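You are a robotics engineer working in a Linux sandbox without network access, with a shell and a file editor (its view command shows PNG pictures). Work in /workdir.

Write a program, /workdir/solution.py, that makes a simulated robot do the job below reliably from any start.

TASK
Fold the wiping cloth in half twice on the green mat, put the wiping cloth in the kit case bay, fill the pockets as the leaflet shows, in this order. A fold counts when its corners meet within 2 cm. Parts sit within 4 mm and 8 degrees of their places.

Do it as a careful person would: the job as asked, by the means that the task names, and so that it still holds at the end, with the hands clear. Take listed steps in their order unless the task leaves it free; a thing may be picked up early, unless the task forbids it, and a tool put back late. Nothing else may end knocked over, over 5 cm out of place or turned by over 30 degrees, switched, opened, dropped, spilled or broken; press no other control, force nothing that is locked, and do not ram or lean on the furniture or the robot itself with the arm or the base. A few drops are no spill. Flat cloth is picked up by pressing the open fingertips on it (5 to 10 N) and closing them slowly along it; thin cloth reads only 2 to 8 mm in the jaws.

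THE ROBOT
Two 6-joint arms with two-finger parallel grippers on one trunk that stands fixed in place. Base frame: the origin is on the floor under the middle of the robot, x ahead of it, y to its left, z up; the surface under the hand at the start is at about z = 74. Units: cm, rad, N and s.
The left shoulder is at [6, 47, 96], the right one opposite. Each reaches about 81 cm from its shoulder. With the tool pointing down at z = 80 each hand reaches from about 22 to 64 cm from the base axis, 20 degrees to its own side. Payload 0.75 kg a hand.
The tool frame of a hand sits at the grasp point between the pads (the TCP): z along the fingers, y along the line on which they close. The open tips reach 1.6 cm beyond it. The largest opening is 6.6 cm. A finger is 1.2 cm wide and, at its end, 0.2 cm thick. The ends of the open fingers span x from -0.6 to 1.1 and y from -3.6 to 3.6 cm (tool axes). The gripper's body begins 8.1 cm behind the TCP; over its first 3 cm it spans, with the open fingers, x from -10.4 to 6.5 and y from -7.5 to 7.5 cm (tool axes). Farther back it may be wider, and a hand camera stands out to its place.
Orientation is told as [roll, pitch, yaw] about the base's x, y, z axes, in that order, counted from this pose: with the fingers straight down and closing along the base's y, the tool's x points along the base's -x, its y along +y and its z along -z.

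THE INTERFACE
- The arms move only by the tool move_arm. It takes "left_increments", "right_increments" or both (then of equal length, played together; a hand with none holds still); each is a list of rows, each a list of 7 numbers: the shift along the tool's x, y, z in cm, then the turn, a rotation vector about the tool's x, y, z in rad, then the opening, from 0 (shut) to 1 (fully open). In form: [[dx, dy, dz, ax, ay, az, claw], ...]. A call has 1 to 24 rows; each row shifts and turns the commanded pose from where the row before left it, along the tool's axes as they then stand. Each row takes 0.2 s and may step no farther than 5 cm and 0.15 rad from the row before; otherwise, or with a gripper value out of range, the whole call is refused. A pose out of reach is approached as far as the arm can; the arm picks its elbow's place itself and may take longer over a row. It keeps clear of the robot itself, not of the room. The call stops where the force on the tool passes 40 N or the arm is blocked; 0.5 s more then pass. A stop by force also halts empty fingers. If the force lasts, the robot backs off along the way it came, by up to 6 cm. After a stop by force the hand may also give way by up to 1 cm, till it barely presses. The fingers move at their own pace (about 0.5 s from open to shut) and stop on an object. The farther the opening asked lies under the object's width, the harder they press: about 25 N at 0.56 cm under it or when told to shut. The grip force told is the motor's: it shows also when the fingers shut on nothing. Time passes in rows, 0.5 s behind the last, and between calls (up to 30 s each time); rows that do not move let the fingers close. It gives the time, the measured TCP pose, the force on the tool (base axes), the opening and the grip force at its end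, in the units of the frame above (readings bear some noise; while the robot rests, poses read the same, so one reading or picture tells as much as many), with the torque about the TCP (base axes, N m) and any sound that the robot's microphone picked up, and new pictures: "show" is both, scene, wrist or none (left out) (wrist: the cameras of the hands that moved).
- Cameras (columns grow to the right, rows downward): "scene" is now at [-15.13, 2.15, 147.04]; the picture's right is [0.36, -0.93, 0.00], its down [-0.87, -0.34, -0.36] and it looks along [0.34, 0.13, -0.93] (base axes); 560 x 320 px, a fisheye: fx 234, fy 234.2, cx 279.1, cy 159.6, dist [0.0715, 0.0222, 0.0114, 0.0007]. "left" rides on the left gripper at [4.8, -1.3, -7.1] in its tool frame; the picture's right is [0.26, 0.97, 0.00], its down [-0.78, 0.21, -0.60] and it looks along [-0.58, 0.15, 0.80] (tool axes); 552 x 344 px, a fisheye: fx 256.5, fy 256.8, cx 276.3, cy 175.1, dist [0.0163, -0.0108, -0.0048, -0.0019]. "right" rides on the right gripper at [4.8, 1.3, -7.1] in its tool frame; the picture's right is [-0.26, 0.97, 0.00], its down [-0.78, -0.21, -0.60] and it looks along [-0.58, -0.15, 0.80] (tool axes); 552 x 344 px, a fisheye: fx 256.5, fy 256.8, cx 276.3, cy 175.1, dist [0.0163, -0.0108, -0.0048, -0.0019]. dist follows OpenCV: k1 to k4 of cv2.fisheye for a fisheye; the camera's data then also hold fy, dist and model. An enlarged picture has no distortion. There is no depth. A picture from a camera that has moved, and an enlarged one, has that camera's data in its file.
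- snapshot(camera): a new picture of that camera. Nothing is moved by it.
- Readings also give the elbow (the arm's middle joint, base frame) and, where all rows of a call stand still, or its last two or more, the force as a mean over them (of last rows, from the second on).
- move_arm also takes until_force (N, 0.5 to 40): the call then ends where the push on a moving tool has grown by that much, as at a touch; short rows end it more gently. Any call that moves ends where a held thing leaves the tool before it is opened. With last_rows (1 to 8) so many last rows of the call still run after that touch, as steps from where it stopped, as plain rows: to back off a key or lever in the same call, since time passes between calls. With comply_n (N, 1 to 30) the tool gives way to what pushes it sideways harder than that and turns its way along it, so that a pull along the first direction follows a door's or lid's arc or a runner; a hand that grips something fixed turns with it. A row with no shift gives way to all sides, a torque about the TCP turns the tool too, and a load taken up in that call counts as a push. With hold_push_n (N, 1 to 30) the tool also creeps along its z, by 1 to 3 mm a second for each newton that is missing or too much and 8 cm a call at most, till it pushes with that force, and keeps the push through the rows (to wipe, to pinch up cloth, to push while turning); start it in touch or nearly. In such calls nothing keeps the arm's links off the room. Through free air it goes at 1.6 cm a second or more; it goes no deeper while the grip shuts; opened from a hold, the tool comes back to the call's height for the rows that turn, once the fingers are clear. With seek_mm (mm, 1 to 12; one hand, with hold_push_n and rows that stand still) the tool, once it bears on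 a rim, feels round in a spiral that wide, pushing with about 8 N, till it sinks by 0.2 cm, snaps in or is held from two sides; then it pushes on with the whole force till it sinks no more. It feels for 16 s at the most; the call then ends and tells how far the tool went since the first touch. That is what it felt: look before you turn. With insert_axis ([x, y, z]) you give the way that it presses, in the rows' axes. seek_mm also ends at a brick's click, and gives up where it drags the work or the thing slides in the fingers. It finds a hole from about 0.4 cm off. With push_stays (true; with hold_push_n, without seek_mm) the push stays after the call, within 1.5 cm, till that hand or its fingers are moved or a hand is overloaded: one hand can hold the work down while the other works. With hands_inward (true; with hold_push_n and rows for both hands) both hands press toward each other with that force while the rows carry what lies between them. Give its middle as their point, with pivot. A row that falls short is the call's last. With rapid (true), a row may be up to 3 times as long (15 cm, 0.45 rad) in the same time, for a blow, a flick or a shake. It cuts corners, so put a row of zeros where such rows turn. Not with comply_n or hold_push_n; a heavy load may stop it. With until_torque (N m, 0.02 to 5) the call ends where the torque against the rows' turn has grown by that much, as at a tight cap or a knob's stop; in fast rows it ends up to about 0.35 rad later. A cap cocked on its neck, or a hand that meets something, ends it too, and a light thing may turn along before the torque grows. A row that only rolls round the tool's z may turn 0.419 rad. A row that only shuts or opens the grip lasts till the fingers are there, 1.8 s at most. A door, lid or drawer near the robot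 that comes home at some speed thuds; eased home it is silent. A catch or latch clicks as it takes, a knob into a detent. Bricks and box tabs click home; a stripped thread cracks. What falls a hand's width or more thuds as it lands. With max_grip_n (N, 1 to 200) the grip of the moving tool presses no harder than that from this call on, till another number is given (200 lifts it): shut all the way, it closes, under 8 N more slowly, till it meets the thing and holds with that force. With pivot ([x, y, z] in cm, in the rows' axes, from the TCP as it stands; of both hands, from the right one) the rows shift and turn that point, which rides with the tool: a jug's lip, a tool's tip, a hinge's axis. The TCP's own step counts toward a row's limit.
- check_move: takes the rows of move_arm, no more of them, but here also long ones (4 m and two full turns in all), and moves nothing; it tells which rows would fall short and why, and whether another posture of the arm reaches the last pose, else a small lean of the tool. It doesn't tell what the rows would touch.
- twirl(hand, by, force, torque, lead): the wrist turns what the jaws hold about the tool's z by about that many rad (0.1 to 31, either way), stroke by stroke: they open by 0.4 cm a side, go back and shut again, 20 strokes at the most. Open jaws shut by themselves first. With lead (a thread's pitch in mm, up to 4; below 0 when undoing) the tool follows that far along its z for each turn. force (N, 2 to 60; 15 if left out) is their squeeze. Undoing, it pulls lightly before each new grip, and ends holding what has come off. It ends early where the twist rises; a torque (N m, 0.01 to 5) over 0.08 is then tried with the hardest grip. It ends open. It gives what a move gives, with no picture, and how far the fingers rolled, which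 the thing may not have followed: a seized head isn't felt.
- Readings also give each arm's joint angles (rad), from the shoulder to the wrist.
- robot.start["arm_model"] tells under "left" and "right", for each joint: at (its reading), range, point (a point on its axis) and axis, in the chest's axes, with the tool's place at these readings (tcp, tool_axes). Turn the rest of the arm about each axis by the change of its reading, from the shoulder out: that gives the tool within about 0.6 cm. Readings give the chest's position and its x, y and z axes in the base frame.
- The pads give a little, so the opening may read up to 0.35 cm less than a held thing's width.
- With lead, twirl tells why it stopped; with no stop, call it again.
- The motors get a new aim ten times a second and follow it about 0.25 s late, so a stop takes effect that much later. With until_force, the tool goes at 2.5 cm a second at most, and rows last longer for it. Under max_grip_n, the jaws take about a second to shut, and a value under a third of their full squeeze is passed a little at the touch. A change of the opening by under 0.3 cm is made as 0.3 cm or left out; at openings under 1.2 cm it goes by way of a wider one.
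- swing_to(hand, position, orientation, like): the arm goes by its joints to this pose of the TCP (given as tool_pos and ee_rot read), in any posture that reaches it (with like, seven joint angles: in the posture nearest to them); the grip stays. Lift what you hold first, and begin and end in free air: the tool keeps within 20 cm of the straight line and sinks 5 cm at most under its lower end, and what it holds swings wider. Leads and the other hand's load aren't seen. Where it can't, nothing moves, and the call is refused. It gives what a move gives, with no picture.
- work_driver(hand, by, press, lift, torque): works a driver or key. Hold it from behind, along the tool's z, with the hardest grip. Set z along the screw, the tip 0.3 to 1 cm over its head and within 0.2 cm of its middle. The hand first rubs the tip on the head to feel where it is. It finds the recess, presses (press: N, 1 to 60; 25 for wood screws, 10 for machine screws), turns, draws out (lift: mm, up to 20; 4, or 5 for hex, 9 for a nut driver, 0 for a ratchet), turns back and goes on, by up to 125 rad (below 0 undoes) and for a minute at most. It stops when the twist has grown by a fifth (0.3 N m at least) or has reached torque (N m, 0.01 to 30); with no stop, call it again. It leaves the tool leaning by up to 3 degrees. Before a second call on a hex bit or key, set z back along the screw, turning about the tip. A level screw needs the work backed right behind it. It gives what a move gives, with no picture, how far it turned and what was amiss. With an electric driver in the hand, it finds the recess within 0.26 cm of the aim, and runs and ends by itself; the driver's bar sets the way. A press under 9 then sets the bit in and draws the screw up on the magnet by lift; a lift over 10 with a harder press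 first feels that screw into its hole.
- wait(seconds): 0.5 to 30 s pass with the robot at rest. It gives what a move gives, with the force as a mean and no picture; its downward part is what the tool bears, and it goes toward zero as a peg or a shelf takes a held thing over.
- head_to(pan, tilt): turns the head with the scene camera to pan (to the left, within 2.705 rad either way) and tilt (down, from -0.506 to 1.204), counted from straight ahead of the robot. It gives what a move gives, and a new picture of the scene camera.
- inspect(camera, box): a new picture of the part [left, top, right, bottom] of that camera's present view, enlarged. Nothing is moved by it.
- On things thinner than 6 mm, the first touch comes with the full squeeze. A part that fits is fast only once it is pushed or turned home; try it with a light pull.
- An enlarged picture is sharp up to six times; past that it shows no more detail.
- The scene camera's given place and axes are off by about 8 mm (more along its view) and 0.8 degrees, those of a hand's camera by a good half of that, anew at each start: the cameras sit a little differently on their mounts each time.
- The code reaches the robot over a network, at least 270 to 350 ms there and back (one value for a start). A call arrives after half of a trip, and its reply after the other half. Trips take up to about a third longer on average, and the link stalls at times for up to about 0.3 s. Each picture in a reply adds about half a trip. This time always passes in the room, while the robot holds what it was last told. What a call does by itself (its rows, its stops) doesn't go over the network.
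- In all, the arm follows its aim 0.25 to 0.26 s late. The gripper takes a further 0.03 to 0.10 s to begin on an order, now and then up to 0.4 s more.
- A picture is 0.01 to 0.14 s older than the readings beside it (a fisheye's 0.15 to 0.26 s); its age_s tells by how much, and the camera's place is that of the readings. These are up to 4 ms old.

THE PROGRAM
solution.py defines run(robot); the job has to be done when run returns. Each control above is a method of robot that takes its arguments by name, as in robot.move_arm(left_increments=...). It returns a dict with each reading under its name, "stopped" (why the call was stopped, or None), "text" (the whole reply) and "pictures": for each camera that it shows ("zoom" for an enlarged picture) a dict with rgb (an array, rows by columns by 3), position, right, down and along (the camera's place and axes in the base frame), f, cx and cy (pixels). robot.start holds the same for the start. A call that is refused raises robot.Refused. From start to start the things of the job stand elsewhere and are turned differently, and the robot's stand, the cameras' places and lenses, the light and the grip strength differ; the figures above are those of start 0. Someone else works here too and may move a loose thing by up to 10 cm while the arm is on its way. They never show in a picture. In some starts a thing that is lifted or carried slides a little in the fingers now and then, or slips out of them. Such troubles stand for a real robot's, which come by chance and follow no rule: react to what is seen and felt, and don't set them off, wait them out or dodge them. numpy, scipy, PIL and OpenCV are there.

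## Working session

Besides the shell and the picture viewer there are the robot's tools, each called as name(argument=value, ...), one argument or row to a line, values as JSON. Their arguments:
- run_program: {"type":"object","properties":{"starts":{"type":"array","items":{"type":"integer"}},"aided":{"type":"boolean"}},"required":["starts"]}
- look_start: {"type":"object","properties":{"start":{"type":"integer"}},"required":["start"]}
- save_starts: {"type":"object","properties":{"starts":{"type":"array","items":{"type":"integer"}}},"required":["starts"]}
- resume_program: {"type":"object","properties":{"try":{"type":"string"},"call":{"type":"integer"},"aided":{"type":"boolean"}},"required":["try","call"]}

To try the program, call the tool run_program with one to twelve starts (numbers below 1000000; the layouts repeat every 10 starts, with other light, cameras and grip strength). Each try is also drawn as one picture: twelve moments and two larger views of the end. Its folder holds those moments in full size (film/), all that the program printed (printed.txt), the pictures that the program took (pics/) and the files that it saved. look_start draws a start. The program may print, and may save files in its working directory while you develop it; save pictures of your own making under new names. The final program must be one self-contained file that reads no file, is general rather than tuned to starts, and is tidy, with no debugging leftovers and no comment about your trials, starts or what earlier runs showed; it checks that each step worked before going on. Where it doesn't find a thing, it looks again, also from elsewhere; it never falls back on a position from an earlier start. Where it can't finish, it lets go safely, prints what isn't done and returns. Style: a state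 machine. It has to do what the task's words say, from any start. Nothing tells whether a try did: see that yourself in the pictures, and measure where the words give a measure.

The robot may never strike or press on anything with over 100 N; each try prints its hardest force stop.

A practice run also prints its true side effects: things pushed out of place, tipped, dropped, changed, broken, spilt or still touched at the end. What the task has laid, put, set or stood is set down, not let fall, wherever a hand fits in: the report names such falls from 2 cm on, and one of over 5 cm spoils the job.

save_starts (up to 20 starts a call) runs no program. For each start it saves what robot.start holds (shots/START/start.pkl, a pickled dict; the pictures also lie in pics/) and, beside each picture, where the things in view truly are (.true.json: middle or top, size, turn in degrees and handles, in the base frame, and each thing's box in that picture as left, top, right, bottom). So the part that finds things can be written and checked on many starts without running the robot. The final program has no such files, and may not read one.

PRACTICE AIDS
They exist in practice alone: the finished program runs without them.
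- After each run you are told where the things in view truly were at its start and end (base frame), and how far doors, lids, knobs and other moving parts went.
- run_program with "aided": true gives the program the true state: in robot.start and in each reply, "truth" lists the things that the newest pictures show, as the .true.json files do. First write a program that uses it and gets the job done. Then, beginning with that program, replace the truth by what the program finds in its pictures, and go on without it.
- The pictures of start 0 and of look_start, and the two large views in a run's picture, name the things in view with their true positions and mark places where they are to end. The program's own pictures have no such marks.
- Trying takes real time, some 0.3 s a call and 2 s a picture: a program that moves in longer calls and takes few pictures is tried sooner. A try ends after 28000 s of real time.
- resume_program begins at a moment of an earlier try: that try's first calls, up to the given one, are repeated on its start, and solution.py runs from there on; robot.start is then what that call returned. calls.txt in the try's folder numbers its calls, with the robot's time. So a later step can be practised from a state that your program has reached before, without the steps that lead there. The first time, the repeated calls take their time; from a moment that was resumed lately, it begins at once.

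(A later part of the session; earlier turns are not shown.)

```bash
cd /workdir; for d in $(ls -d runs/039_start* | sort -t t -k3 -n); do echo == $d; grep -E "VAR|corner|^tip|length|^hang|^laid|MISS|!!|LIFT" $d/log.txt | cut -c1-230 | tail -n +5; done
```

```text
== runs/039_start1
MISS1 [-0.9 -0.2] [-0.7 -0.1] len 31.7 31.5 0.01
corner [31.02 -3.42  0.  ] pin [ 1.63  2.84 74.98]
tip [ 0.6  0.2 75.3] mid [0.9 2.4 1.2] 0.22
length 32.0 28.7 31.5 width 15.4 spot [43.05 10.46  0.  ] tip [45.61 -1.39 75.19] to [14.6 17.  17.9 13.6]
84 LIFT l [43.29 10.93 79.89] tilt [ -2.6 -15. ] F [-1.7 -2.  -3.3] Tx -0.11 gap 0.22 6.9
84 LIFT r [43.73 -2.57 80.22] tilt [-1.2 54.8] F [ 3.3  3.8 -1.4] Tx 0.16 gap 0.22 32.8
hang [50.46 10.2  93.59] [49.93 -1.08 92.69]
laid [31.03 10.2  75.93] [31.3  -0.63 76.13]
MISS2 [[-0.1, -3.5, 0.1], [1.4, 3.5, 0.3], [0.9, 3.6, 0.1], [-2.1, -3.5, 0.1]] pairs [2.  0.5 7.2 7.7] diag [7.2 7.8] xy 7.8
== runs/039_start12
MISS1 [-0.8 -0.1] [-0.7 -0.3] len 31.6 31.5 0.0
corner [30.34 -3.07  0.  ] pin [ 2.22  3.8  74.91]
tip [ 0.3  0.  75. ] mid [-0.2  1.5  0.9] 0.23
length 32.0 29.1 31.7 width 15.5 spot [43.42 10.88  0.  ] tip [44.56 -1.22 74.99] to [16.  15.1 16.2 15.2]
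   !! 83 move_arm stopped in row 5 (left hand): the held thing left the tool; the commanded pose is now the measured one []
85 LIFT l [43.24 11.03 79.44] tilt [ -3.1 -15.4] F [ 0.3 -1.6 -3.3] Tx -0.09 gap 0.23 23.1
85 LIFT r [43.75 -2.68 80.13] tilt [-0.4 55. ] F [ 4.9  4.3 -3.7] Tx 0.14 gap 0.23 22.9
hang [52.92 10.33 93.76] [52.79 -0.85 93.55]
laid [30.99 10.38 75.77] [31.   -0.51 75.89]
MISS2 [[0.5, -1.3, 0.1], [0.8, 1.4, 0.2], [0.4, 1.1, 0.1], [-1.6, -1.1, 0.1]] pairs [2.1 0.5 2.7 3. ] diag [2.4 3.5] xy 3.5
== runs/039_start23
MISS1 [-0.6 -0.5] [-0.5 -1.5] len 31.9 31.8 -0.09
tip [-0.1  0.6 75.4] mid [-0.6  3.9  1.3] 0.42
length 31.9 28.7 31.7 width 16.2 spot [43.25 12.67  0.  ] tip [42.14  1.44 75.44] to [15.8 13.2 13.9 14.9]
79 LIFT l [42.43 13.42 80.41] tilt [ -2.  -15.9] F [ 5.3 -6.  -2.9] Tx -0.12 gap 0.22 12.1
79 LIFT r [42.58 -0.6  81.73] tilt [-0.6 55. ] F [-2.5  0.6  2.3] Tx 0.14 gap 0.42 8.5
hang [49.87 11.59 93.01] [49.95 -0.48 91.74]
laid [31.06 11.7  75.88] [30.88 -0.52 75.99]
MISS2 [[2.7, 1.4, 0.1], [-1.0, 1.2, 0.3], [-1.8, -1.4, 0.1], [0.1, -1.2, 0.1]] pairs [3.7 2.7 3.7 1.9] diag [5.3 2.6] xy 5.3
== runs/039_start30
MISS1 [-1.  -0.3] [-0.8 -0.2] len 32.0 31.8 -0.04
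corner [30.11  5.62  0.  ] pin [ 2.01  2.71 75.1 ]
tip [ 0.4  0.1 75.2] mid [0.6 1.9 1.1] 0.23
length 32.3 28.5 32.0 width 15.9 spot [43.49 18.64  0.  ] tip [44.39  6.49 75.15] to [14.6 17.  17.9 13.6]
   !! 83 move_arm stopped in row 6 (left hand): the held thing left the tool; the commanded pose is now the measured one []
85 LIFT l [43.08 19.4  80.35] tilt [ -3.5 -15.4] F [-0.4 -0.7 -2.4] Tx -0.14 gap 0.16 32.5
85 LIFT r [44.14  5.18 81.04] tilt [-0.2 55.2] F [ 3.   3.6 -0.8] Tx 0.13 gap 0.23 32.6
hang [52.71 17.89 93.48] [52.54  6.35 93.15]
laid [31.1  17.97 75.94] [30.73  6.63 76.3 ]
MISS2 [[1.3, -1.4, 0.2], [0.6, 1.5, 0.1], [-1.2, 1.0, 0.1], [-0.8, -1.2, 0.1]] pairs [2.1 1.8 2.9 2.2] diag [3.5 3. ] xy 3.5
== runs/039_start45
MISS1 [-0.7 -0.4] [-0.6 -0.6] len 32.0 31.9 -0.1
corner [30.17 -0.61  0.  ] pin [ 2.54  3.42 75.19]
tip [ 0.2  0.4 75.3] mid [0.2 2.3 1.2] 0.22
length 32.2 30.2 31.5 width 15.8 spot [46.2  11.78  0.  ] tip [45.44 -0.22 75.11] to [15.9 15.6 16.2 15.2]
84 LIFT l [45.21 12.37 80.12] tilt [ -2.4 -15.5] F [ 5.3 -3.6 -0.8] Tx -0.08 gap 0.26 23.1
84 LIFT r [45.33 -1.55 81.43] tilt [-0.1 55.1] F [-3.3 -2.8  2.8] Tx 0.15 gap 0.22 22.6
hang [50.18 10.83 93.28] [49.94 -0.18 91.98]
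laid [30.77 11.38 76.11] [30.82 -0.26 75.73]
MISS2 [[0.6, 1.7, 0.6], [-0.1, -0.3, 0.2], [-0.5, -1.8, 0.1], [-0.2, 0.4, 0.6]] pairs [1.5 1.6 2.2 2.3] diag [3.7 0.8] xy 3.7
== runs/039_start56
MISS1 [-0.7 -0.1] [-0.6 -0.4] len 31.2 31.1 0.01
tip [ 0.   0.5 75.3] mid [0.4 3.2 1.2] 0.24
length 31.7 28.4 32.0 width 15.6 spot [41.93 12.97  0.  ] tip [43.67  1.52 75.33] to [14.  14.1 14.7 12.9]
79 LIFT l [41.94 13.36 79.84] tilt [ -2.8 -15. ] F [ 0.  -3.3 -3.6] Tx -0.13 gap 0.2 32.8
79 LIFT r [42.45 -0.5  79.84] tilt [-0.3 54.9] F [ 3.2  6.2 -3.9] Tx 0.11 gap 0.22 32.5
hang [53.19 11.41 93.38] [52.79 -0.04 93.35]
laid [31.2  11.11 76.05] [30.85  0.01 75.52]
MISS2 [[1.8, 11.6, 0.1], [0.1, 7.3, 0.1], [-2.2, -9.6, 0.1], [0.2, -9.2, 0.1]] pairs [20.8 17.1  4.6  2.5] diag [21.6 16.4] xy 21.6
== runs/039_start67
MISS1 [-0.9 -0.4] [-0.8 -0.4] len 31.3 31.2 -0.01
corner [30.28  2.66  0.  ] pin [ 1.67  2.94 74.96]
tip [-0.3 -0.1 75.3] mid [-0.6  1.8  1.1] 0.23
length 31.6 29.3 31.8 width 15.6 spot [43.33 16.58  0.  ] tip [43.97  4.46 75.23] to [16.  14.8 16.1 15.1]
84 LIFT l [42.92 17.17 80.18] tilt [ -2.7 -15.3] F [ 1.  -2.8 -2.6] Tx -0.00 gap 0.2 33.1
84 LIFT r [43.43  3.27 80.49] tilt [-0. 55.] F [ 3.9  5.1 -3.9] Tx 0.14 gap 0.23 33.4
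hang [50.26 15.53 93.03] [50.45  4.64 93.67]
laid [31.27 15.65 75.96] [30.83  4.6  76.15]
MISS2 [[0.9, -1.2, 0.1], [1.1, 1.8, 0.1], [-0.5, 0.8, 0.1], [-1.5, -1.5, 0.1]] pairs [2.3 2.  3.  2.4] diag [2.4 4.2] xy 4.2
== runs/039_start78
MISS1 [-1.  -0.2] [-0.9 -0.2] len 31.8 31.7 0.03
corner [30.69 -3.72  0.  ] pin [ 1.58  4.   74.98]
tip [-0.2 -0.  75.6] mid [-0.3  2.   1.5] 0.23
length 32.2 29.3 31.7 width 15.7 spot [43.21 10.72  0.  ] tip [44.36 -1.37 75.45] to [16.3 15.5 16.5 15.3]
84 LIFT l [42.83 11.19 79.41] tilt [ -3.1 -14.7] F [-1.3  1.  -3.9] Tx -0.06 gap 0.21 4.8
84 LIFT r [43.61 -2.82 80.36] tilt [-0.1 55. ] F [ 5.   4.6 -5.2] Tx 0.17 gap 0.23 33.4
hang [53.19  9.44 93.97] [52.72 -1.25 93.72]
laid [30.72 10.09 75.8 ] [30.7  -1.32 75.93]
MISS2 [[2.5, 0.4, 0.1], [-1.0, -0.0, 0.1], [-2.1, -1.0, 0.1], [0.6, 0.7, 0.3]] pairs [1.9 1.4 3.5 3.1] diag [4.8 1.8] xy 4.8
== runs/039_start89
MISS1 [-0.9 -0.3] [-0.7 -0.1] len 31.5 31.3 0.01
tip [-0.   0.5 75.3] mid [1.1 4.2 1.2] 0.24
length 31.7 28.8 31.7 width 15.3 spot [42.6  11.53  0.  ] tip [43.72  1.19 75.29] to [14.3 15.9 16.7 13.9]
79 LIFT l [42.13 12.07 80.16] tilt [ -2.7 -15.6] F [-2.1 -4.6 -2.5] Tx -0.14 gap 0.37 33.0
79 LIFT r [42.66 -0.94 79.71] tilt [-0.5 54.7] F [ 4.4  8.5 -4.2] Tx 0.11 gap 0.24 29.5
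hang [50.57 10.88 93.18] [50.62 -0.18 93.4 ]
laid [31.13 10.83 75.92] [31.11  0.13 76.03]
MISS2 [[-0.2, -0.8, 0.1], [0.5, 1.3, 0.3], [0.2, 0.3, 0.1], [-0.5, -0.8, 0.3]] pairs [0.3 1.  2.1 1.2] diag [1.1 2.2] xy 2.2
== runs/039_start92
MISS1 [-1.  -0.4] [-0.9 -0.2] len 31.8 31.7 -0.02
corner [30.19 -2.12  0.  ] pin [ 2.31  2.72 74.98]
tip [-0.1  0.  75.9] mid [0.2 2.3 1.8] 0.24
length 32.3 28.8 32.0 width 15.5 spot [42.34 11.44  0.  ] tip [43.02 -0.61 75.32] to [15.2 14.6 15.5 14.2]
   !! 84 move_arm stopped in row 5 (left hand): the held thing left the tool; the commanded pose is now the measured one []
84 LIFT l [41.82 12.51 79.33] tilt [ -3.  -14.6] F [-1.3  0.5  0.2] Tx 0.00 gap 0.0 17.5
84 LIFT r [42.56 -1.72 80.55] tilt [-0.1 54.7] F [-0.7 -0.6  0.8] Tx -0.00 gap 0.24 22.0
== runs/039_start106
MISS1 [-0.8 -0.3] [-0.7 -0.4] len 31.3 31.2 0.0
corner [31.1  -1.95  0.  ] pin [ 1.88  3.99 75.03]
tip [-0.3  0.  75.6] mid [0.4 2.  1.4] 0.22
length 32.0 27.6 32.1 width 15.5 spot [40.95 12.13  0.  ] tip [42.94  0.5  75.44] to [14.  15.1 15.8 13.1]
84 LIFT l [40.94 12.54 79.93] tilt [ -2.8 -15.5] F [-0.5 -2.7 -2.4] Tx -0.13 gap 0.22 25.9
84 LIFT r [41.68 -0.92 80.53] tilt [-0.5 55. ] F [ 4.   5.6 -3.8] Tx 0.15 gap 0.22 25.8
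hang [50.58 11.38 93.59] [50.41  0.16 93.56]
laid [31.01 11.38 75.85] [30.8   0.38 76.43]
MISS2 [[-1.2, -2.7, 0.1], [2.6, 3.2, 0.2], [1.8, 2.3, 0.3], [-3.3, -2.7, 0.1]] pairs [2.1 1.2 7.  7.1] diag [5.8 8.3] xy 8.3
== runs/039_start113
MISS1 [-0.7 -0.2] [-0.6 -0.4] len 31.4 31.3 0.0
tip [-0.1  0.6 75.4] mid [-0.8  3.7  1.2] 0.25
length 31.6 29.7 32.1 width 15.4 spot [42.37 12.77  0.  ] tip [42.84  1.71 75.45] to [16.3 13.8 14.5 15. ]
79 LIFT l [41.76 13.37 80.  ] tilt [ -3.  -15.6] F [-1.  -3.3 -3. ] Tx -0.10 gap 0.2 27.7
79 LIFT r [42.48 -0.14 80.29] tilt [-0.5 55. ] F [ 3.5  6.5 -2.3] Tx 0.15 gap 0.25 28.3
hang [52.94 11.78 93.03] [52.7   0.49 92.7 ]
laid [31.14 11.68 75.9 ] [30.77  0.74 76.05]
MISS2 [[2.0, 10.0, 0.1], [1.8, 8.4, 0.1], [-3.0, -9.2, 0.1], [-0.7, -9.0, 0.1]] pairs [19.2 18.2  1.6  2.3] diag [19.8 17.6] xy 19.8
```

```bash
cd /workdir; cat src/10_geom.py src/20_arm.py
```

```text
import copy
from collections import namedtuple

import cv2
import numpy as np
from scipy import ndimage
from scipy.optimize import least_squares
from scipy.spatial.transform import Rotation

# Lengths are in cm and angles in rad. The work frame is the base frame with the table top at TABLE.
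TABLE = 74.0
MAT_SIDE = 44.0
AHEAD, LEFT, UP = np.eye(3)
STILL = np.zeros(3)
TOOL_DOWN = np.diag([-1.0, 1.0, -1.0])
FULL_GAP = 6.6
TIP = 1.6


class Trouble(Exception):
    """A step cannot be done."""


# ---------------------------------------------------------------- geometry

Pose = namedtuple("Pose", "p R")


def turn(vector):
    return Rotation.from_rotvec(vector).as_matrix()


def turn_of(matrix):
    return Rotation.from_matrix(matrix).as_rotvec()


def ry(angle):
    c, s = np.cos(angle), np.sin(angle)
    return np.array([[c, 0, s], [0, 1, 0], [-s, 0, c]])


def rz(angle):
    c, s = np.cos(angle), np.sin(angle)
    return np.array([[c, -s, 0], [s, c, 0], [0, 0, 1]])


def norm(vector):
    return np.linalg.norm(vector, axis=-1)


def unit(vector):
    return np.asarray(vector, float) / (norm(vector)[..., None] + 1e-12)


def at(point, z):
    """The point at another height."""
    return np.array([point[0], point[1], z], float)


def heading(vector):
    return np.arctan2(vector[1], vector[0])


def toward(angle):
    return np.array([np.cos(angle), np.sin(angle), 0.0])


def left_of(direction):
    return np.cross(UP, direction)


def tilt(direction, angle):
    """The turn that swings a downward tool's fingertips toward this level direction."""
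    return turn(np.cross(direction, UP) * angle)


def tipped(tip, R):
    """The pose that has its fingertips at this point."""
    return Pose(tip - R[:, 2] * TIP, R)


def raised(pose, height):
    return Pose(pose.p + UP * height, pose.R)


def wrap(angle, period=2 * np.pi):
    return (angle + period / 2) % period - period / 2


class View:
    """A picture with its camera, fisheye or pinhole."""

    def __init__(self, picture):
        self.rgb = np.asarray(picture["rgb"], np.float32)
        u, _, v = np.linalg.svd(np.array([picture["right"], picture["down"], picture["along"]], float).T)
        self.told = self.pose = Pose(np.array(picture["position"], float), u @ v)
        self.focal = np.array([picture["f"], picture.get("fy", picture["f"])], float)
        self.centre = np.array([picture["cx"], picture["cy"]], float)
        self.dist = picture.get("dist")

    def placed(self, pose):
        other = copy.copy(self)
        other.pose = pose
        return other

    def stretch(self, angle):
        square, k = angle * angle, self.dist
        return 1 + square * (k[0] + square * (k[1] + square * (k[2] + square * k[3])))

    def project(self, points):
        d = (np.asarray(points, float) - self.pose.p) @ self.pose.R
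        if self.dist is None:
            return self.centre + self.focal * d[..., :2] / np.maximum(d[..., 2:], 1e-3)
        radius = np.hypot(d[..., 0], d[..., 1]) + 1e-12
        angle = np.minimum(np.arctan2(radius, d[..., 2]), 1.45)
        return self.centre + self.focal * d[..., :2] * (angle * self.stretch(angle) / radius)[..., None]

    def ray(self, pixels):
        m = (np.asarray(pixels, float) - self.centre) / self.focal
        if self.dist is None:
            d = np.concatenate([m, np.ones_like(m[..., :1])], -1)
        else:
            angle = bent = norm(m) + 1e-12
            for _ in range(12):
                angle = bent / self.stretch(np.minimum(angle, 1.45))
            d = np.concatenate([m * (np.sin(angle) / bent)[..., None], np.cos(angle)[..., None]], -1)
        return unit(d) @ self.pose.R.T

    def hit(self, pixels, z):
        """Where the rays of these pixels meet the level z."""
        d = self.ray(pixels)
        return self.pose.p + d * (z - self.pose.p[2]) / np.minimum(d[..., 2:], -1e-3)


def sample(image, pixels, outside=0.0):
    return ndimage.map_coordinates(image, [pixels[..., 1], pixels[..., 0]], order=1, cval=outside)


# ---------------------------------------------------------------- arms

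class Arm:
    """Kinematics of one arm, and the error between its readings and its true pose."""

    UPPER, FORE, HAND = np.array([6.0, 0.0, 30.0]), 30.0, 19.97
    # Spread of the error: camera shift and turn on its mount, then the six joints' offsets.
    SPREAD = np.array([0.5] * 3 + [0.008] * 3 + [0.02] * 3 + [0.04] * 3)

    def __init__(self, name, start):
        self.name = name
        self.side = 1 if name == "left" else -1
        self.shoulder = np.array([6.0, 47.0 * self.side, 96.0])
        self.error = np.zeros(12)
        self.rise = 0.0
        self.update(start)
        self.aim = self.read.R
        self.opening = FULL_GAP if self.gap > FULL_GAP - 0.3 else self.gap
        self.whole = View(start["pictures"][name])
        camera = self.whole.told
        self.mount = Pose(self.read.R.T @ (camera.p - self.read.p), self.read.R.T @ camera.R)

    def update(self, reply):
        value = lambda key: np.array(reply[f"{self.name}_{key}"], float)
        self.read = Pose(value("tool_pos"), Rotation.from_euler("xyz", value("ee_rot")).as_matrix() @ TOOL_DOWN)
        self.gap, self.squeeze = float(value("finger_gap")), float(value("grip_force"))
        self.force, self.torque = value("force"), value("torque")
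        self.angles = value("joint angles")

    def forward(self, q):
        upper = rz(q[0]) @ ry(q[1])
        fore = upper @ ry(q[2])
        tool = fore @ rz(q[3]) @ ry(q[4]) @ rz(q[5])
        return Pose(self.shoulder + upper @ self.UPPER + fore[:, 2] * self.FORE + tool[:, 2] * self.HAND, tool)

    def inverse(self, pose):
        wrist = pose.p - pose.R[:, 2] * self.HAND - self.shoulder
        upper, offset = norm(self.UPPER), np.arctan2(self.UPPER[0], self.UPPER[2])
        bend = np.arccos(np.clip((wrist @ wrist - upper ** 2 - self.FORE ** 2) / (2 * upper * self.FORE), -1, 1))
        lean = np.arctan2(norm(wrist[:2]), wrist[2]) - np.arctan2(self.FORE * np.sin(bend),
                                                                  upper + self.FORE * np.cos(bend))
        m = (rz(heading(wrist)) @ ry(lean + bend)).T @ pose.R
        return np.array([heading(wrist), lean - offset, bend + offset, np.arctan2(m[1, 2], m[0, 2]),
                         np.arccos(np.clip(m[2, 2], -1, 1)), np.arctan2(m[2, 1], -m[2, 0])])

    def true_of(self, read):
        pose = self.forward(self.inverse(read) + self.error[6:])
        return Pose(pose.p + UP * self.rise, pose.R)

    def reading_of(self, pose):
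        """The reading that the arm gives when it truly is at this pose."""
        read = pose
        for _ in range(3):
            true, model = self.true_of(read), self.forward(self.inverse(read))
            read = Pose(pose.p - true.p + model.p, pose.R @ true.R.T @ model.R)
        return read

    @property
    def pose(self):
        return self.true_of(self.read)

    def tool_in(self, view):
        """The true pose of the tool when its camera took this view."""
        R = view.told.R @ self.mount.R.T
        return self.true_of(Pose(view.told.p - R @ self.mount.p, R))

    def camera_at(self, tool):
        return Pose(tool.p + tool.R @ (self.mount.p + self.error[:3]), tool.R @ turn(self.error[3:6]) @ self.mount.R)

    def bearing(self, point):
        return heading(point - self.shoulder)

    @property
    def tip(self):
        pose = self.pose
        return pose.p + pose.R[:, 2] * TIP

    def reaches(self, pose):
        return norm(pose.p - pose.R[:, 2] * self.HAND - self.shoulder) < 59.3 and self.inverse(pose)[1] < 1.17

    def lean_for(self, tips, R, direction, least=0.0):
        """The least lean toward this direction with which the fingertips reach all these points."""
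        for lean in np.arange(least, 1.2, 0.02):
            if all(self.reaches(tipped(tip, tilt(direction, lean) @ R)) for tip in tips):
                return lean
        raise Trouble(f"the {self.name} hand cannot reach {np.round(tips[0])}")

    def reaching(self, tip, R):
        """The pose with the fingertips at this point, leaned outward from R as far as the reach needs."""
        out, closing = toward(self.bearing(tip)), unit(at(R[:, 1], 0))
        direction = unit(out - 0.5 * closing * (out @ closing))
        return tipped(tip, tilt(direction, self.lean_for([tip], R, direction)) @ R)

    def upright(self, point, yaw, least=0.0):
        """The pose at this point with the tool turned by yaw and pointing down as nearly as it can."""
        point, R = np.asarray(point, float), rz(yaw) @ TOOL_DOWN
        out = toward(self.bearing(point))
        return Pose(point, tilt(out, self.lean_for([point - UP * TIP], R, out, least)) @ R)


class Rig:
    """The robot: moves in the work frame and corrected pictures."""

    def __init__(self, robot):
        self.robot = robot
        self.left, self.right = self.arms = [Arm(name, robot.start) for name in ("left", "right")]
        self.scene_error = np.zeros(6)
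        self.scene = View(robot.start["pictures"]["scene"])
        self.stopped = None

    def call(self, name, **arguments):
        reply = getattr(self.robot, name)(**arguments)
        if "left_tool_pos" in reply:
            for arm in self.arms:
                arm.update(reply)
        return reply

    def play(self, rows, **options):
        """Runs rows that are given in the base frame as (shift, turn, opening). True if all of them ran."""
        count = max(len(each) for each in rows.values())
        for first in range(0, count, 24):
            increments, aims = {}, {}
            for arm, each in rows.items():
                each = each + [(STILL, STILL, each[-1][2])] * (count - len(each))
                R, out = arm.aim, []
                for shift, spin, opening in each[first:first + 24]:
                    out.append([float(v) for v in (*(R.T @ shift), *(R.T @ spin), opening / FULL_GAP)])
                    R = turn(spin) @ R
                increments[arm.name + "_increments"], aims[arm] = out, (R, opening)
            reply = self.call("move_arm", **increments, **options)
            short = "out of reach" in reply["text"]
            self.stopped = reply["stopped"] or ("out of reach" if short else None)
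            for arm, (R, opening) in aims.items():
                arm.aim, arm.opening = arm.read.R if self.stopped else R, opening
            if self.stopped:
                return False
        return True

    def move(self, paths, step=4.0, still=0, opening=None, **options):
        """Takes each arm through its poses, in step, starting from where it is measured to be."""
        rows = {arm: [] for arm in paths}
        last = {arm: arm.read for arm in paths}
        gaps = {arm: arm.opening if opening is None else opening for arm in paths}
        for index in range(max(len(path) for path in paths.values())):
            legs = {}
            for arm, path in paths.items():
                goal = arm.reading_of(path[min(index, len(path) - 1)])
                legs[arm], last[arm] = (goal.p - last[arm].p, turn_of(goal.R @ last[arm].R.T)), goal
            count = int(max(max(norm(shift) / step, norm(spin) / 0.14) for shift, spin in legs.values())) + 1
            for arm, (shift, spin) in legs.items():
                rows[arm] += [(shift / count, spin / count, gaps[arm])] * count
        for arm in paths:
            rows[arm] += [(STILL, STILL, gaps[arm])] * still
        return self.play(rows, **options)

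    def settle(self, goals, tolerance=0.15, tries=3):
        """Corrects the arms until they rest at their goals."""
        for _ in range(tries):
            off = {arm: [goal] for arm, goal in goals.items()
                   if norm(goal.p - arm.pose.p) > tolerance
                   or norm(turn_of(goal.R @ arm.pose.R.T)) > tolerance / 15}
            if not off or not self.move(off, still=2):
                break

    def follow(self, plans, **options):
        """Plays each arm's (pose, opening) steps as they stand, from wherever it is."""
        rows = {}
        for arm, plan in plans.items():
            reads = [arm.reading_of(pose) for pose, _ in plan]
            rows[arm] = [(b.p - a.p, turn_of(b.R @ a.R.T), opening)
                         for a, b, (_, opening) in zip(reads, reads[1:], plan[1:])]
        return self.play(rows, **options)

    def grip(self, arms, openings, **options):
        """Steps the fingers through these openings while the arms stand still."""
        return self.play({arm: [(STILL, STILL, gap) for gap in openings] for arm in arms}, **options)

    def corrected(self, view, arm=None):
        if arm:
            return view.placed(arm.camera_at(arm.tool_in(view)))
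        p, R = view.told
        return view.placed(Pose(p + R @ self.scene_error[:3], R @ turn(self.scene_error[3:])))

    def snapshot(self, arm=None):
        name = arm.name if arm else "scene"
        return self.corrected(View(self.call("snapshot", camera=name)["pictures"][name]), arm)

    def aim_head(self, pan, tilt):
        self.scene = View(self.call("head_to", pan=pan, tilt=tilt)["pictures"]["scene"])

    def zoom(self, points, arm=None):
        """An enlarged picture of these points, from the scene camera or from an arm's."""
        whole = arm.whole.placed(arm.camera_at(arm.pose)) if arm else self.corrected(self.scene)
        pixels = whole.project(points)
        size = np.array(whole.rgb.shape[1::-1]) - 1
        low = np.clip(pixels.min(0), 0, size - 40)
        high = np.clip(pixels.max(0), low + 40, size)
        reply = self.call("inspect", camera=arm.name if arm else "scene", box=[int(v) for v in (*low, *high)])
        return self.corrected(View(reply["pictures"]["zoom"]), arm)
```

```bash
cd /workdir; for s in 1 12 30 45 67 78 106 89; do echo == $s; grep -E "^##" runs/039_start$s/log.txt | tail -n +3 | awk '{print}' | sed 's/False//; s/True//' | cut -c1-190; done
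```

```text
== 1
## 49 turned [[60.0, -2.4, 74.1], [28.3, -3.1, 74.1], [27.6, -3.2, 74.3], [59.1, -2.6, 74.3]] 0.51 75.7 pairs [ 0.9  0.7 31.7 31.5] diag [32.4 30.8] xy 32.4
## 57 ruck [[60.0, -2.4, 74.1], [31.5, -3.2, 74.1], [30.8, -3.5, 74.2], [59.2, -2.6, 74.3]] 0.48 76.8 pairs [ 0.8  0.8 28.5 28.4] diag [29.2 27.7] xy 29.2
## 63 arch [[60.0, -2.4, 74.1], [31.7, -3.3, 74.1], [31.1, -3.6, 74.2], [59.2, -2.6, 74.3]] 0.48 76.9 pairs [ 0.8  0.7 28.3 28.1] diag [28.9 27.5] xy 28.9
## 66 under [[60.0, -2.4, 74.1], [32.0, -3.4, 74.2], [31.2, -3.7, 74.4], [59.2, -2.6, 74.3]] 0.48 76.8 pairs [ 0.8  0.9 28.  28. ] diag [28.8 27.2] xy 28.8
## 70 run [[61.4, -1.7, 74.1], [32.0, -3.4, 74.1], [31.3, -3.7, 74.1], [60.5, -1.9, 74.3]] 0.5 76.2 pairs [ 0.9  0.8 29.4 29.3] diag [30.2 28.5] xy 30.2
## 73 shut [[61.4, -1.7, 74.1], [32.0, -3.4, 74.1], [31.3, -3.7, 74.1], [60.4, -1.9, 74.2]] 0.5 76.3 pairs [ 1.   0.8 29.4 29.2] diag [30.2 28.4] xy 30.2
## 77 spine [[60.0, -3.6, 74.1], [28.7, -2.7, 74.1], [27.8, -2.8, 74.1], [59.0, -3.8, 74.2]] 0.51 76.2 pairs [ 1.   0.9 31.3 31.2] diag [32.2 30.3] xy 32.2
## 85 lift2 [[55.8, -5.5, 74.1], [28.8, -0.4, 74.1], [28.5, -0.2, 74.2], [54.6, -5.3, 74.2]] 0.44 80.2 pairs [ 1.2  0.4 27.5 26.6] diag [27.8 26.3] xy 27.8
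## 87 hang [[52.1, -5.0, 79.8], [47.7, 0.5, 76.6], [47.5, 1.8, 77.2], [52.1, -4.8, 81.6]] 0.12 94.3 pairs [1.8 1.4 7.7 9.2] diag [8.6 8.5] xy 8.2
## 89 half2 [[47.5, -5.7, 74.1], [45.5, 0.7, 74.1], [44.8, 1.3, 74.1], [45.5, -5.2, 74.2]] 0.25 82.9 pairs [2.1 0.9 6.7 6.5] diag [7.5 5.9] xy 7.5
## 91 laid2 [[42.9, -5.1, 74.1], [44.8, 1.6, 74.1], [44.3, 1.8, 74.1], [40.7, -4.9, 74.1]] 0.26 78.6 pairs [2.2 0.5 7.  7.6] diag [7.  7.7] xy 7.7
## 94 out2 [[43.5, -5.4, 74.1], [45.1, 1.5, 74.3], [44.6, 1.6, 74.1], [41.3, -5.4, 74.1]] 0.28 76.8 pairs [2.2 0.5 7.1 7.7] diag [7.1 7.9] xy 7.9
## 99 fold2 [[43.5, -5.4, 74.1], [45.0, 1.6, 74.3], [44.5, 1.7, 74.1], [41.5, -5.4, 74.1]] 0.29 76.7 pairs [2.  0.5 7.2 7.7] diag [7.2 7.8] xy 7.8
== 12
## 49 turned [[59.7, -2.4, 74.1], [28.1, -2.3, 74.1], [27.4, -2.6, 74.3], [58.9, -2.5, 74.3]] 0.52 75.6 pairs [ 0.8  0.8 31.6 31.5] diag [32.3 30.8] xy 32.3
## 57 ruck [[59.8, -2.4, 74.1], [30.9, -2.6, 74.1], [30.3, -3.0, 74.3], [59.0, -2.5, 74.3]] 0.5 76.7 pairs [ 0.8  0.7 28.9 28.7] diag [29.5 28.1] xy 29.5
## 63 arch [[59.8, -2.4, 74.1], [31.1, -2.7, 74.1], [30.5, -3.1, 74.3], [59.0, -2.5, 74.3]] 0.49 76.8 pairs [ 0.8  0.7 28.7 28.5] diag [29.3 27.9] xy 29.3
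## 66 under [[59.8, -2.4, 74.1], [31.3, -2.8, 74.1], [30.5, -3.1, 74.4], [59.0, -2.5, 74.3]] 0.49 76.8 pairs [ 0.8  0.9 28.5 28.5] diag [29.3 27.7] xy 29.3
## 70 run [[61.9, -1.1, 74.1], [31.9, -2.7, 74.1], [30.8, -3.2, 74.1], [61.1, -1.2, 74.3]] 0.5 75.8 pairs [ 0.8  1.2 30.  30.4] diag [31.2 29.2] xy 31.2
## 73 shut [[61.9, -1.1, 74.1], [31.8, -2.7, 74.1], [30.7, -3.1, 74.1], [61.2, -1.2, 74.3]] 0.5 76.1 pairs [ 0.7  1.2 30.1 30.6] diag [31.3 29.4] xy 31.3
## 77 spine [[60.5, -2.7, 74.1], [29.5, -2.3, 74.1], [28.4, -2.6, 74.2], [59.7, -2.9, 74.3]] 0.51 76.0 pairs [ 0.8  1.1 31.  31.3] diag [32.1 30.2] xy 32.1
## 86 lift2 [[57.9, -2.1, 74.1], [30.3, -1.7, 74.1], [29.7, -1.8, 74.2], [57.0, -1.8, 74.3]] 0.44 80.1 pairs [ 1.   0.6 27.6 27.3] diag [28.2 26.7] xy 28.2
## 88 hang [[54.9, -2.7, 78.9], [49.9, -1.7, 79.3], [49.7, -1.4, 79.1], [55.0, -2.4, 80.5]] 0.12 94.8 pairs [1.6 0.4 5.1 5.6] diag [5.4 5.3] xy 5.4
## 90 half2 [[50.6, -3.1, 74.1], [49.8, -0.4, 74.1], [48.7, -0.9, 74.1], [48.6, -3.1, 74.4]] 0.23 82.8 pairs [2.  1.2 2.8 2.2] diag [2.9 3. ] xy 3.0
## 92 laid2 [[45.0, -3.2, 74.1], [45.3, -0.5, 74.2], [44.9, -0.7, 74.1], [42.8, -3.1, 74.3]] 0.24 78.6 pairs [2.2 0.5 2.7 3.2] diag [2.5 3.6] xy 3.6
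## 95 out2 [[44.4, -3.2, 74.1], [44.7, -0.6, 74.2], [44.3, -0.8, 74.1], [42.2, -3.0, 74.2]] 0.25 78.3 pairs [2.2 0.5 2.6 3. ] diag [2.4 3.5] xy 3.5
## 100 fold2 [[44.4, -3.3, 74.1], [44.7, -0.6, 74.2], [44.3, -0.9, 74.1], [42.3, -3.1, 74.1]] 0.27 77.1 pairs [2.1 0.5 2.7 3. ] diag [2.4 3.5] xy 3.5
== 30
## 49 turned [[59.2, 4.8, 74.1], [27.2, 5.5, 74.1], [26.4, 5.3, 74.1], [58.2, 4.5, 74.2]] 0.52 75.6 pairs [ 1.   0.8 32.  31.8] diag [32.8 31. ] xy 32.8
## 57 ruck [[59.3, 4.8, 74.1], [30.9, 5.6, 74.1], [30.2, 5.2, 74.2], [58.3, 4.4, 74.2]] 0.5 77.0 pairs [ 1.1  0.8 28.4 28.1] diag [29.1 27.4] xy 29.1
## 63 arch [[59.3, 4.8, 74.1], [31.0, 5.5, 74.1], [30.5, 5.1, 74.2], [58.3, 4.4, 74.2]] 0.49 77.1 pairs [ 1.1  0.6 28.3 27.8] diag [28.8 27.3] xy 28.8
## 66 under [[59.3, 4.7, 74.1], [31.5, 5.5, 74.2], [30.8, 5.1, 74.3], [58.3, 4.4, 74.2]] 0.49 77.0 pairs [ 1.   0.8 27.8 27.5] diag [28.5 26.8] xy 28.5
## 70 run [[60.6, 5.5, 74.1], [31.4, 5.4, 74.1], [30.8, 5.0, 74.2], [59.7, 5.2, 74.2]] 0.5 76.5 pairs [ 1.   0.7 29.2 28.9] diag [29.8 28.3] xy 29.8
## 73 shut [[60.6, 5.5, 74.1], [31.4, 5.4, 74.1], [30.8, 5.0, 74.2], [59.7, 5.1, 74.2]] 0.5 76.5 pairs [ 1.   0.7 29.2 28.9] diag [29.8 28.3] xy 29.8
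## 77 spine [[58.6, 3.5, 74.1], [27.4, 6.3, 74.1], [26.5, 6.1, 74.1], [57.6, 3.2, 74.2]] 0.53 76.3 pairs [ 1.   0.9 31.3 31.2] diag [32.2 30.4] xy 32.2
## 86 lift2 [[55.9, 4.2, 74.1], [29.1, 4.8, 74.1], [28.3, 4.6, 74.2], [54.9, 4.7, 74.3]] 0.45 80.9 pairs [ 1.1  0.8 26.8 26.6] diag [27.6 25.8] xy 27.6
## 88 hang [[55.1, 3.1, 80.2], [50.4, 5.4, 76.8], [48.4, 4.6, 77.0], [55.0, 3.3, 81.7]] 0.12 93.7 pairs [1.5 2.2 6.2 8.2] diag [7.6 7. ] xy 6.9
## 90 half2 [[48.1, 2.7, 74.1], [44.2, 5.4, 74.1], [42.8, 4.8, 74.1], [46.3, 3.0, 74.9]] 0.21 82.8 pairs [2.  1.5 4.7 4. ] diag [5.7 3.3] xy 5.7
## 92 laid2 [[42.2, 2.3, 75.1], [41.5, 5.3, 74.1], [39.8, 4.8, 74.1], [40.1, 2.6, 75.0]] 0.24 79.3 pairs [2.1 1.8 3.2 2.4] diag [3.6 3.2] xy 3.5
## 95 out2 [[41.9, 2.4, 74.1], [41.3, 5.2, 74.1], [39.5, 4.8, 74.1], [39.8, 2.6, 74.2]] 0.25 77.8 pairs [2.1 1.8 2.9 2.2] diag [3.4 3. ] xy 3.4
## 100 fold2 [[41.9, 2.9, 74.2], [41.2, 5.7, 74.1], [39.4, 5.3, 74.1], [39.8, 3.1, 74.1]] 0.24 77.5 pairs [2.1 1.8 2.9 2.2] diag [3.5 3. ] xy 3.5
== 45
## 49 turned [[58.5, -3.0, 74.1], [26.6, -0.1, 74.1], [26.0, -0.7, 74.3], [57.8, -3.4, 74.2]] 0.52 75.6 pairs [ 0.8  0.9 32.  31.9] diag [32.6 31.4] xy 32.6
## 57 ruck [[60.5, -2.6, 74.1], [30.3, -0.6, 74.1], [29.6, -1.1, 74.4], [59.7, -3.1, 74.1]] 0.51 75.6 pairs [ 0.9  0.9 30.3 30.2] diag [30.9 29.5] xy 30.9
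## 63 arch [[60.6, -2.6, 74.1], [30.5, -0.7, 74.1], [29.8, -1.2, 74.4], [59.9, -3.0, 74.1]] 0.51 75.6 pairs [ 0.8  0.9 30.2 30.2] diag [30.8 29.5] xy 30.8
## 66 under [[60.6, -2.6, 74.1], [31.5, -0.5, 74.1], [31.0, -1.5, 74.1], [59.9, -3.0, 74.1]] 0.5 75.9 pairs [ 0.8  1.1 29.2 28.9] diag [29.6 28.5] xy 29.6
## 70 run [[61.3, -2.2, 74.1], [31.2, -1.1, 74.1], [30.7, -1.7, 74.2], [60.5, -2.7, 74.1]] 0.51 76.1 pairs [ 0.9  0.8 30.1 29.8] diag [30.6 29.3] xy 30.6
## 73 shut [[61.3, -2.2, 74.1], [31.2, -1.1, 74.1], [30.7, -1.7, 74.2], [60.6, -2.6, 74.1]] 0.51 76.5 pairs [ 0.8  0.8 30.1 29.9] diag [30.6 29.4] xy 30.6
## 77 spine [[61.1, -2.7, 74.1], [29.9, -0.7, 74.1], [29.3, -1.2, 74.2], [60.3, -3.2, 74.1]] 0.53 76.4 pairs [ 0.9  0.8 31.3 31.1] diag [31.8 30.5] xy 31.8
## 85 lift2 [[58.0, -1.2, 74.1], [32.3, -3.4, 74.1], [31.9, -4.1, 74.3], [57.5, -1.6, 74.1]] 0.43 81.4 pairs [ 0.6  0.8 25.8 25.7] diag [26.3 25.3] xy 26.3
## 87 hang [[51.4, 0.6, 76.9], [48.2, -2.3, 77.6], [47.5, -3.3, 77.8], [51.3, -0.4, 78.0]] 0.11 94.2 pairs [1.5 1.2 4.4 4.8] diag [5.6 3.7] xy 5.5
## 89 half2 [[50.8, 0.2, 74.1], [46.9, -2.8, 74.1], [47.3, -4.2, 74.4], [50.0, -0.9, 74.2]] 0.24 82.7 pairs [1.4 1.5 4.9 4.3] diag [5.6 3.6] xy 5.6
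## 91 laid2 [[44.9, 0.5, 74.4], [44.4, -1.4, 74.2], [44.0, -3.0, 74.1], [43.8, -1.1, 74.5]] 0.26 78.3 pairs [1.9 1.7 2.  2. ] diag [3.6 0.7] xy 3.6
## 94 out2 [[44.8, 0.4, 74.5], [44.1, -1.6, 74.2], [43.7, -3.1, 74.1], [44.0, -0.8, 74.7]] 0.27 77.7 pairs [1.5 1.6 2.1 2.4] diag [3.7 0.9] xy 3.7
## 99 fold2 [[44.8, 0.4, 74.6], [44.1, -1.6, 74.2], [43.7, -3.1, 74.1], [44.0, -0.9, 74.6]] 0.27 77.2 pairs [1.5 1.6 2.2 2.3] diag [3.7 0.8] xy 3.7
== 67
## 49 turned [[59.7, 2.9, 74.1], [28.4, 2.9, 74.1], [27.6, 2.5, 74.2], [58.8, 2.5, 74.3]] 0.52 75.6 pairs [ 1.   0.9 31.3 31.2] diag [32.1 30.4] xy 32.1
## 57 ruck [[60.1, 3.0, 74.1], [31.2, 2.8, 74.1], [30.5, 2.3, 74.2], [59.1, 2.7, 74.3]] 0.49 76.0 pairs [ 1.1  0.9 28.9 28.6] diag [29.6 27.9] xy 29.6
## 63 arch [[60.1, 3.0, 74.1], [31.4, 2.7, 74.1], [30.7, 2.2, 74.2], [59.1, 2.7, 74.3]] 0.49 76.6 pairs [ 1.1  0.9 28.7 28.4] diag [29.4 27.7] xy 29.4
## 66 under [[60.1, 3.0, 74.1], [31.6, 2.7, 74.4], [30.8, 2.2, 74.4], [59.1, 2.7, 74.3]] 0.49 77.0 pairs [ 1.1  0.9 28.5 28.3] diag [29.3 27.5] xy 29.3
## 70 run [[60.9, 3.7, 74.1], [32.2, 2.7, 74.1], [31.0, 2.2, 74.1], [60.0, 3.3, 74.3]] 0.5 76.2 pairs [ 1.   1.3 28.7 29. ] diag [29.9 27.8] xy 29.9
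## 73 shut [[61.0, 3.7, 74.1], [32.2, 2.7, 74.1], [31.0, 2.2, 74.1], [60.1, 3.4, 74.3]] 0.51 76.3 pairs [ 1.   1.3 28.8 29.1] diag [30.  27.9] xy 30.0
## 77 spine [[59.8, 2.5, 74.1], [29.3, 3.3, 74.1], [28.0, 3.0, 74.1], [58.9, 2.2, 74.3]] 0.51 76.3 pairs [ 1.   1.3 30.5 30.9] diag [31.8 29.6] xy 31.8
## 85 lift2 [[57.3, 2.6, 74.1], [30.3, 4.4, 74.1], [29.3, 4.2, 74.1], [56.3, 2.2, 74.2]] 0.44 80.4 pairs [ 1.1  1.  27.1 27.1] diag [28.  26.1] xy 28.0
## 87 hang [[50.5, 1.0, 79.4], [48.7, 2.6, 79.4], [46.5, 2.8, 79.3], [53.3, 0.0, 81.5]] 0.13 94.1 pairs [3.6 2.2 2.4 7.7] diag [4.4 5.7] xy 7.4
## 89 half2 [[49.8, 0.8, 74.1], [49.2, 3.7, 74.1], [46.5, 2.4, 74.2], [47.5, 0.5, 74.3]] 0.23 83.2 pairs [2.3 3.  3.  2.1] diag [3.7 3.6] xy 3.7
## 91 laid2 [[44.4, 0.6, 74.1], [44.9, 3.7, 74.1], [43.3, 2.6, 74.1], [42.0, 0.4, 74.1]] 0.24 78.8 pairs [2.4 1.9 3.1 2.6] diag [2.3 4.4] xy 4.4
## 94 out2 [[44.6, 0.8, 74.1], [44.9, 3.7, 74.1], [43.2, 2.6, 74.1], [42.3, 0.5, 74.1]] 0.26 77.4 pairs [2.3 2.  2.9 2.3] diag [2.3 4.1] xy 4.1
## 99 fold2 [[44.6, 0.7, 74.1], [44.9, 3.7, 74.1], [43.2, 2.6, 74.1], [42.3, 0.4, 74.1]] 0.26 77.2 pairs [2.3 2.  3.  2.4] diag [2.4 4.2] xy 4.2
== 78
## 49 turned [[59.6, -2.6, 74.1], [27.8, -3.8, 74.1], [26.9, -4.0, 74.1], [58.6, -2.8, 74.2]] 0.53 75.6 pairs [ 1.   0.9 31.8 31.7] diag [32.7 30.8] xy 32.7
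## 57 ruck [[60.0, -2.5, 74.1], [31.0, -3.9, 74.1], [30.0, -4.2, 74.4], [59.1, -2.7, 74.2]] 0.5 76.8 pairs [ 0.9  1.1 29.  29.1] diag [30.  28.1] xy 30.0
## 63 arch [[60.0, -2.5, 74.1], [31.3, -4.0, 74.1], [30.4, -4.3, 74.4], [59.1, -2.7, 74.2]] 0.5 77.1 pairs [ 0.9  1.  28.7 28.7] diag [29.7 27.8] xy 29.7
## 66 under [[60.0, -2.5, 74.1], [32.8, -3.6, 74.1], [31.6, -4.3, 74.1], [59.1, -2.7, 74.2]] 0.49 77.5 pairs [ 0.9  1.4 27.2 27.5] diag [28.5 26.3] xy 28.5
## 70 run [[62.0, -1.4, 74.1], [32.0, -4.1, 74.1], [30.7, -4.5, 74.1], [61.1, -1.6, 74.2]] 0.52 76.1 pairs [ 0.9  1.4 30.1 30.5] diag [31.5 29.2] xy 31.5
## 73 shut [[62.1, -1.4, 74.1], [32.0, -4.1, 74.1], [30.6, -4.5, 74.1], [61.1, -1.7, 74.2]] 0.52 76.5 pairs [ 1.   1.5 30.2 30.6] diag [31.7 29.2] xy 31.7
## 77 spine [[60.6, -2.7, 74.1], [29.1, -3.5, 74.1], [28.1, -3.7, 74.1], [59.5, -3.1, 74.2]] 0.52 76.4 pairs [ 1.2  1.  31.5 31.4] diag [32.5 30.4] xy 32.5
## 85 lift2 [[58.3, -3.0, 74.1], [29.7, -3.0, 74.1], [28.8, -3.1, 74.1], [56.9, -2.7, 74.3]] 0.46 80.2 pairs [ 1.4  0.9 28.6 28.1] diag [29.5 27.2] xy 29.5
## 87 hang [[52.1, -4.3, 77.3], [48.4, -4.1, 80.6], [47.9, -4.0, 80.1], [52.3, -4.2, 79.4]] 0.11 94.7 pairs [2.1 0.7 5.  4.5] diag [5.1 4.1] xy 4.4
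## 89 half2 [[50.7, -5.0, 74.1], [46.4, -5.0, 74.5], [44.4, -5.8, 74.1], [48.8, -4.8, 74.3]] 0.25 83.0 pairs [1.9 2.2 4.3 4.5] diag [6.4 2.4] xy 6.4
## 91 laid2 [[45.9, -4.6, 74.1], [42.5, -5.0, 74.1], [41.4, -5.9, 74.1], [43.9, -4.4, 74.3]] 0.27 78.0 pairs [2.  1.4 3.4 2.9] diag [4.7 1.5] xy 4.7
## 94 out2 [[46.0, -4.6, 74.1], [42.5, -4.9, 74.1], [41.4, -5.8, 74.1], [44.1, -4.3, 74.3]] 0.27 77.5 pairs [1.9 1.4 3.5 3.1] diag [4.8 1.7] xy 4.8
## 99 fold2 [[46.0, -4.6, 74.1], [42.5, -5.0, 74.1], [41.4, -5.9, 74.1], [44.1, -4.3, 74.3]] 0.28 77.4 pairs [1.9 1.4 3.5 3.1] diag [4.8 1.8] xy 4.8
== 106
## 49 turned [[59.4, -0.6, 74.1], [28.1, -1.3, 74.1], [27.4, -1.7, 74.1], [58.6, -0.9, 74.2]] 0.52 75.6 pairs [ 0.9  0.8 31.3 31.2] diag [32.  30.5] xy 32.0
## 57 ruck [[59.7, -0.5, 74.1], [32.1, -1.6, 74.1], [31.5, -2.1, 74.2], [58.8, -0.8, 74.2]] 0.48 77.2 pairs [ 1.   0.8 27.6 27.3] diag [28.2 26.7] xy 28.2
## 63 arch [[59.7, -0.5, 74.1], [32.3, -1.6, 74.1], [31.7, -2.1, 74.2], [58.9, -0.8, 74.2]] 0.47 77.2 pairs [ 0.9  0.8 27.4 27.2] diag [28.  26.6] xy 28.0
## 66 under [[59.8, -0.5, 74.1], [32.6, -1.6, 74.2], [31.7, -2.0, 74.8], [59.0, -0.8, 74.2]] 0.47 77.2 pairs [ 0.9  1.2 27.2 27.3] diag [28.1 26.4] xy 28.1
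## 70 run [[60.1, -0.3, 74.1], [32.5, -1.7, 74.1], [31.9, -2.3, 74.2], [59.3, -0.6, 74.2]] 0.47 77.1 pairs [ 0.9  0.9 27.6 27.5] diag [28.3 26.8] xy 28.3
## 73 shut [[60.2, -0.3, 74.1], [32.5, -1.7, 74.1], [31.9, -2.3, 74.2], [59.3, -0.7, 74.2]] 0.47 77.1 pairs [ 1.   0.9 27.7 27.4] diag [28.4 26.8] xy 28.4
## 77 spine [[56.6, -2.4, 74.1], [28.0, -0.9, 74.1], [27.3, -1.4, 74.2], [55.6, -2.7, 74.2]] 0.5 76.6 pairs [ 1.   0.9 28.6 28.3] diag [29.3 27.7] xy 29.3
## 85 lift2 [[53.3, -2.7, 74.1], [26.9, 1.5, 74.1], [26.1, 1.4, 74.2], [52.2, -2.9, 74.2]] 0.44 80.4 pairs [ 1.1  0.8 26.7 26.5] diag [27.5 25.7] xy 27.5
## 87 hang [[50.1, -3.3, 80.9], [47.9, 1.5, 77.4], [46.8, 0.9, 77.8], [51.5, -3.9, 82.8]] 0.11 94.5 pairs [2.4 1.3 6.3 8.4] diag [6.2 8.4] xy 6.7
## 89 half2 [[46.5, -4.5, 74.1], [49.4, 1.2, 74.1], [47.8, 0.2, 74.1], [44.6, -4.1, 74.6]] 0.24 83.3 pairs [2.  1.9 6.4 5.4] diag [4.9 7.2] xy 7.2
## 91 laid2 [[42.0, -4.2, 74.1], [45.9, 1.9, 74.2], [45.1, 1.0, 74.3], [39.7, -4.1, 74.1]] 0.27 79.1 pairs [2.3 1.2 7.2 7.4] diag [6.1 8.6] xy 8.6
## 94 out2 [[41.9, -4.1, 74.1], [45.8, 1.9, 74.2], [45.0, 1.0, 74.3], [39.7, -4.0, 74.1]] 0.28 77.9 pairs [2.2 1.2 7.2 7.3] diag [6.  8.5] xy 8.5
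## 99 fold2 [[42.0, -4.1, 74.1], [45.8, 1.8, 74.2], [45.0, 0.9, 74.3], [39.9, -4.1, 74.1]] 0.29 77.4 pairs [2.1 1.2 7.  7.1] diag [5.8 8.3] xy 8.3
== 89
## 49 turned [[59.2, -2.0, 74.1], [27.7, -2.5, 74.1], [27.0, -2.6, 74.1], [58.3, -2.3, 74.3]] 0.52 75.7 pairs [ 1.   0.7 31.5 31.3] diag [32.2 30.6] xy 32.2
## 61 ruck [[57.7, -2.9, 74.1], [29.2, -3.2, 74.1], [28.5, -3.4, 74.1], [56.8, -3.0, 74.3]] 0.5 76.0 pairs [ 0.9  0.7 28.5 28.3] diag [29.2 27.6] xy 29.2
## 67 arch [[57.7, -2.9, 74.1], [29.2, -3.2, 74.1], [28.5, -3.4, 74.1], [56.8, -3.0, 74.3]] 0.5 76.0 pairs [ 0.9  0.7 28.5 28.3] diag [29.2 27.6] xy 29.2
## 71 shut [[57.4, -2.9, 74.1], [28.4, -3.0, 74.1], [27.7, -3.2, 74.1], [56.9, -3.0, 74.2]] 0.51 76.9 pairs [ 0.5  0.7 29.  29.2] diag [29.7 28.5] xy 29.7
## 72 spine [[57.4, -2.9, 74.1], [28.4, -3.0, 74.1], [27.7, -3.2, 74.1], [56.9, -3.0, 74.2]] 0.51 76.9 pairs [ 0.5  0.7 29.  29.2] diag [29.7 28.5] xy 29.7
## 80 lift2 [[54.9, -2.4, 74.1], [29.0, -1.8, 74.1], [28.2, -2.0, 74.1], [54.9, -2.4, 74.3]] 0.44 79.8 pairs [ 0.2  0.8 25.9 26.7] diag [26.7 25.9] xy 26.7
## 82 hang [[49.6, -4.0, 79.4], [47.1, -3.1, 79.6], [46.7, -4.0, 79.7], [52.2, -3.1, 79.4]] 0.12 94.0 pairs [2.8 1.  2.7 5.6] diag [2.9 5.1] xy 5.6
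## 84 half2 [[47.4, -4.8, 74.1], [46.6, -3.1, 74.2], [46.3, -4.1, 74.1], [47.3, -4.8, 74.3]] 0.21 82.8 pairs [0.2 1.  1.9 1.2] diag [1.3 1.8] xy 1.9
## 86 laid2 [[43.9, -3.5, 74.1], [44.5, -1.4, 74.3], [44.4, -2.5, 74.1], [43.6, -3.5, 74.3]] 0.26 79.2 pairs [0.4 1.1 2.2 1.3] diag [1.1 2.3] xy 2.3
## 89 out2 [[42.5, -4.4, 74.1], [43.2, -2.4, 74.3], [43.0, -3.4, 74.1], [42.2, -4.4, 74.3]] 0.26 77.1 pairs [0.4 1.  2.1 1.3] diag [1.1 2.2] xy 2.2
## 94 fold2 [[42.5, -4.4, 74.1], [43.2, -2.4, 74.3], [43.0, -3.4, 74.1], [42.3, -4.4, 74.3]] 0.28 76.6 pairs [0.3 1.  2.1 1.2] diag [1.1 2.2] xy 2.2
```

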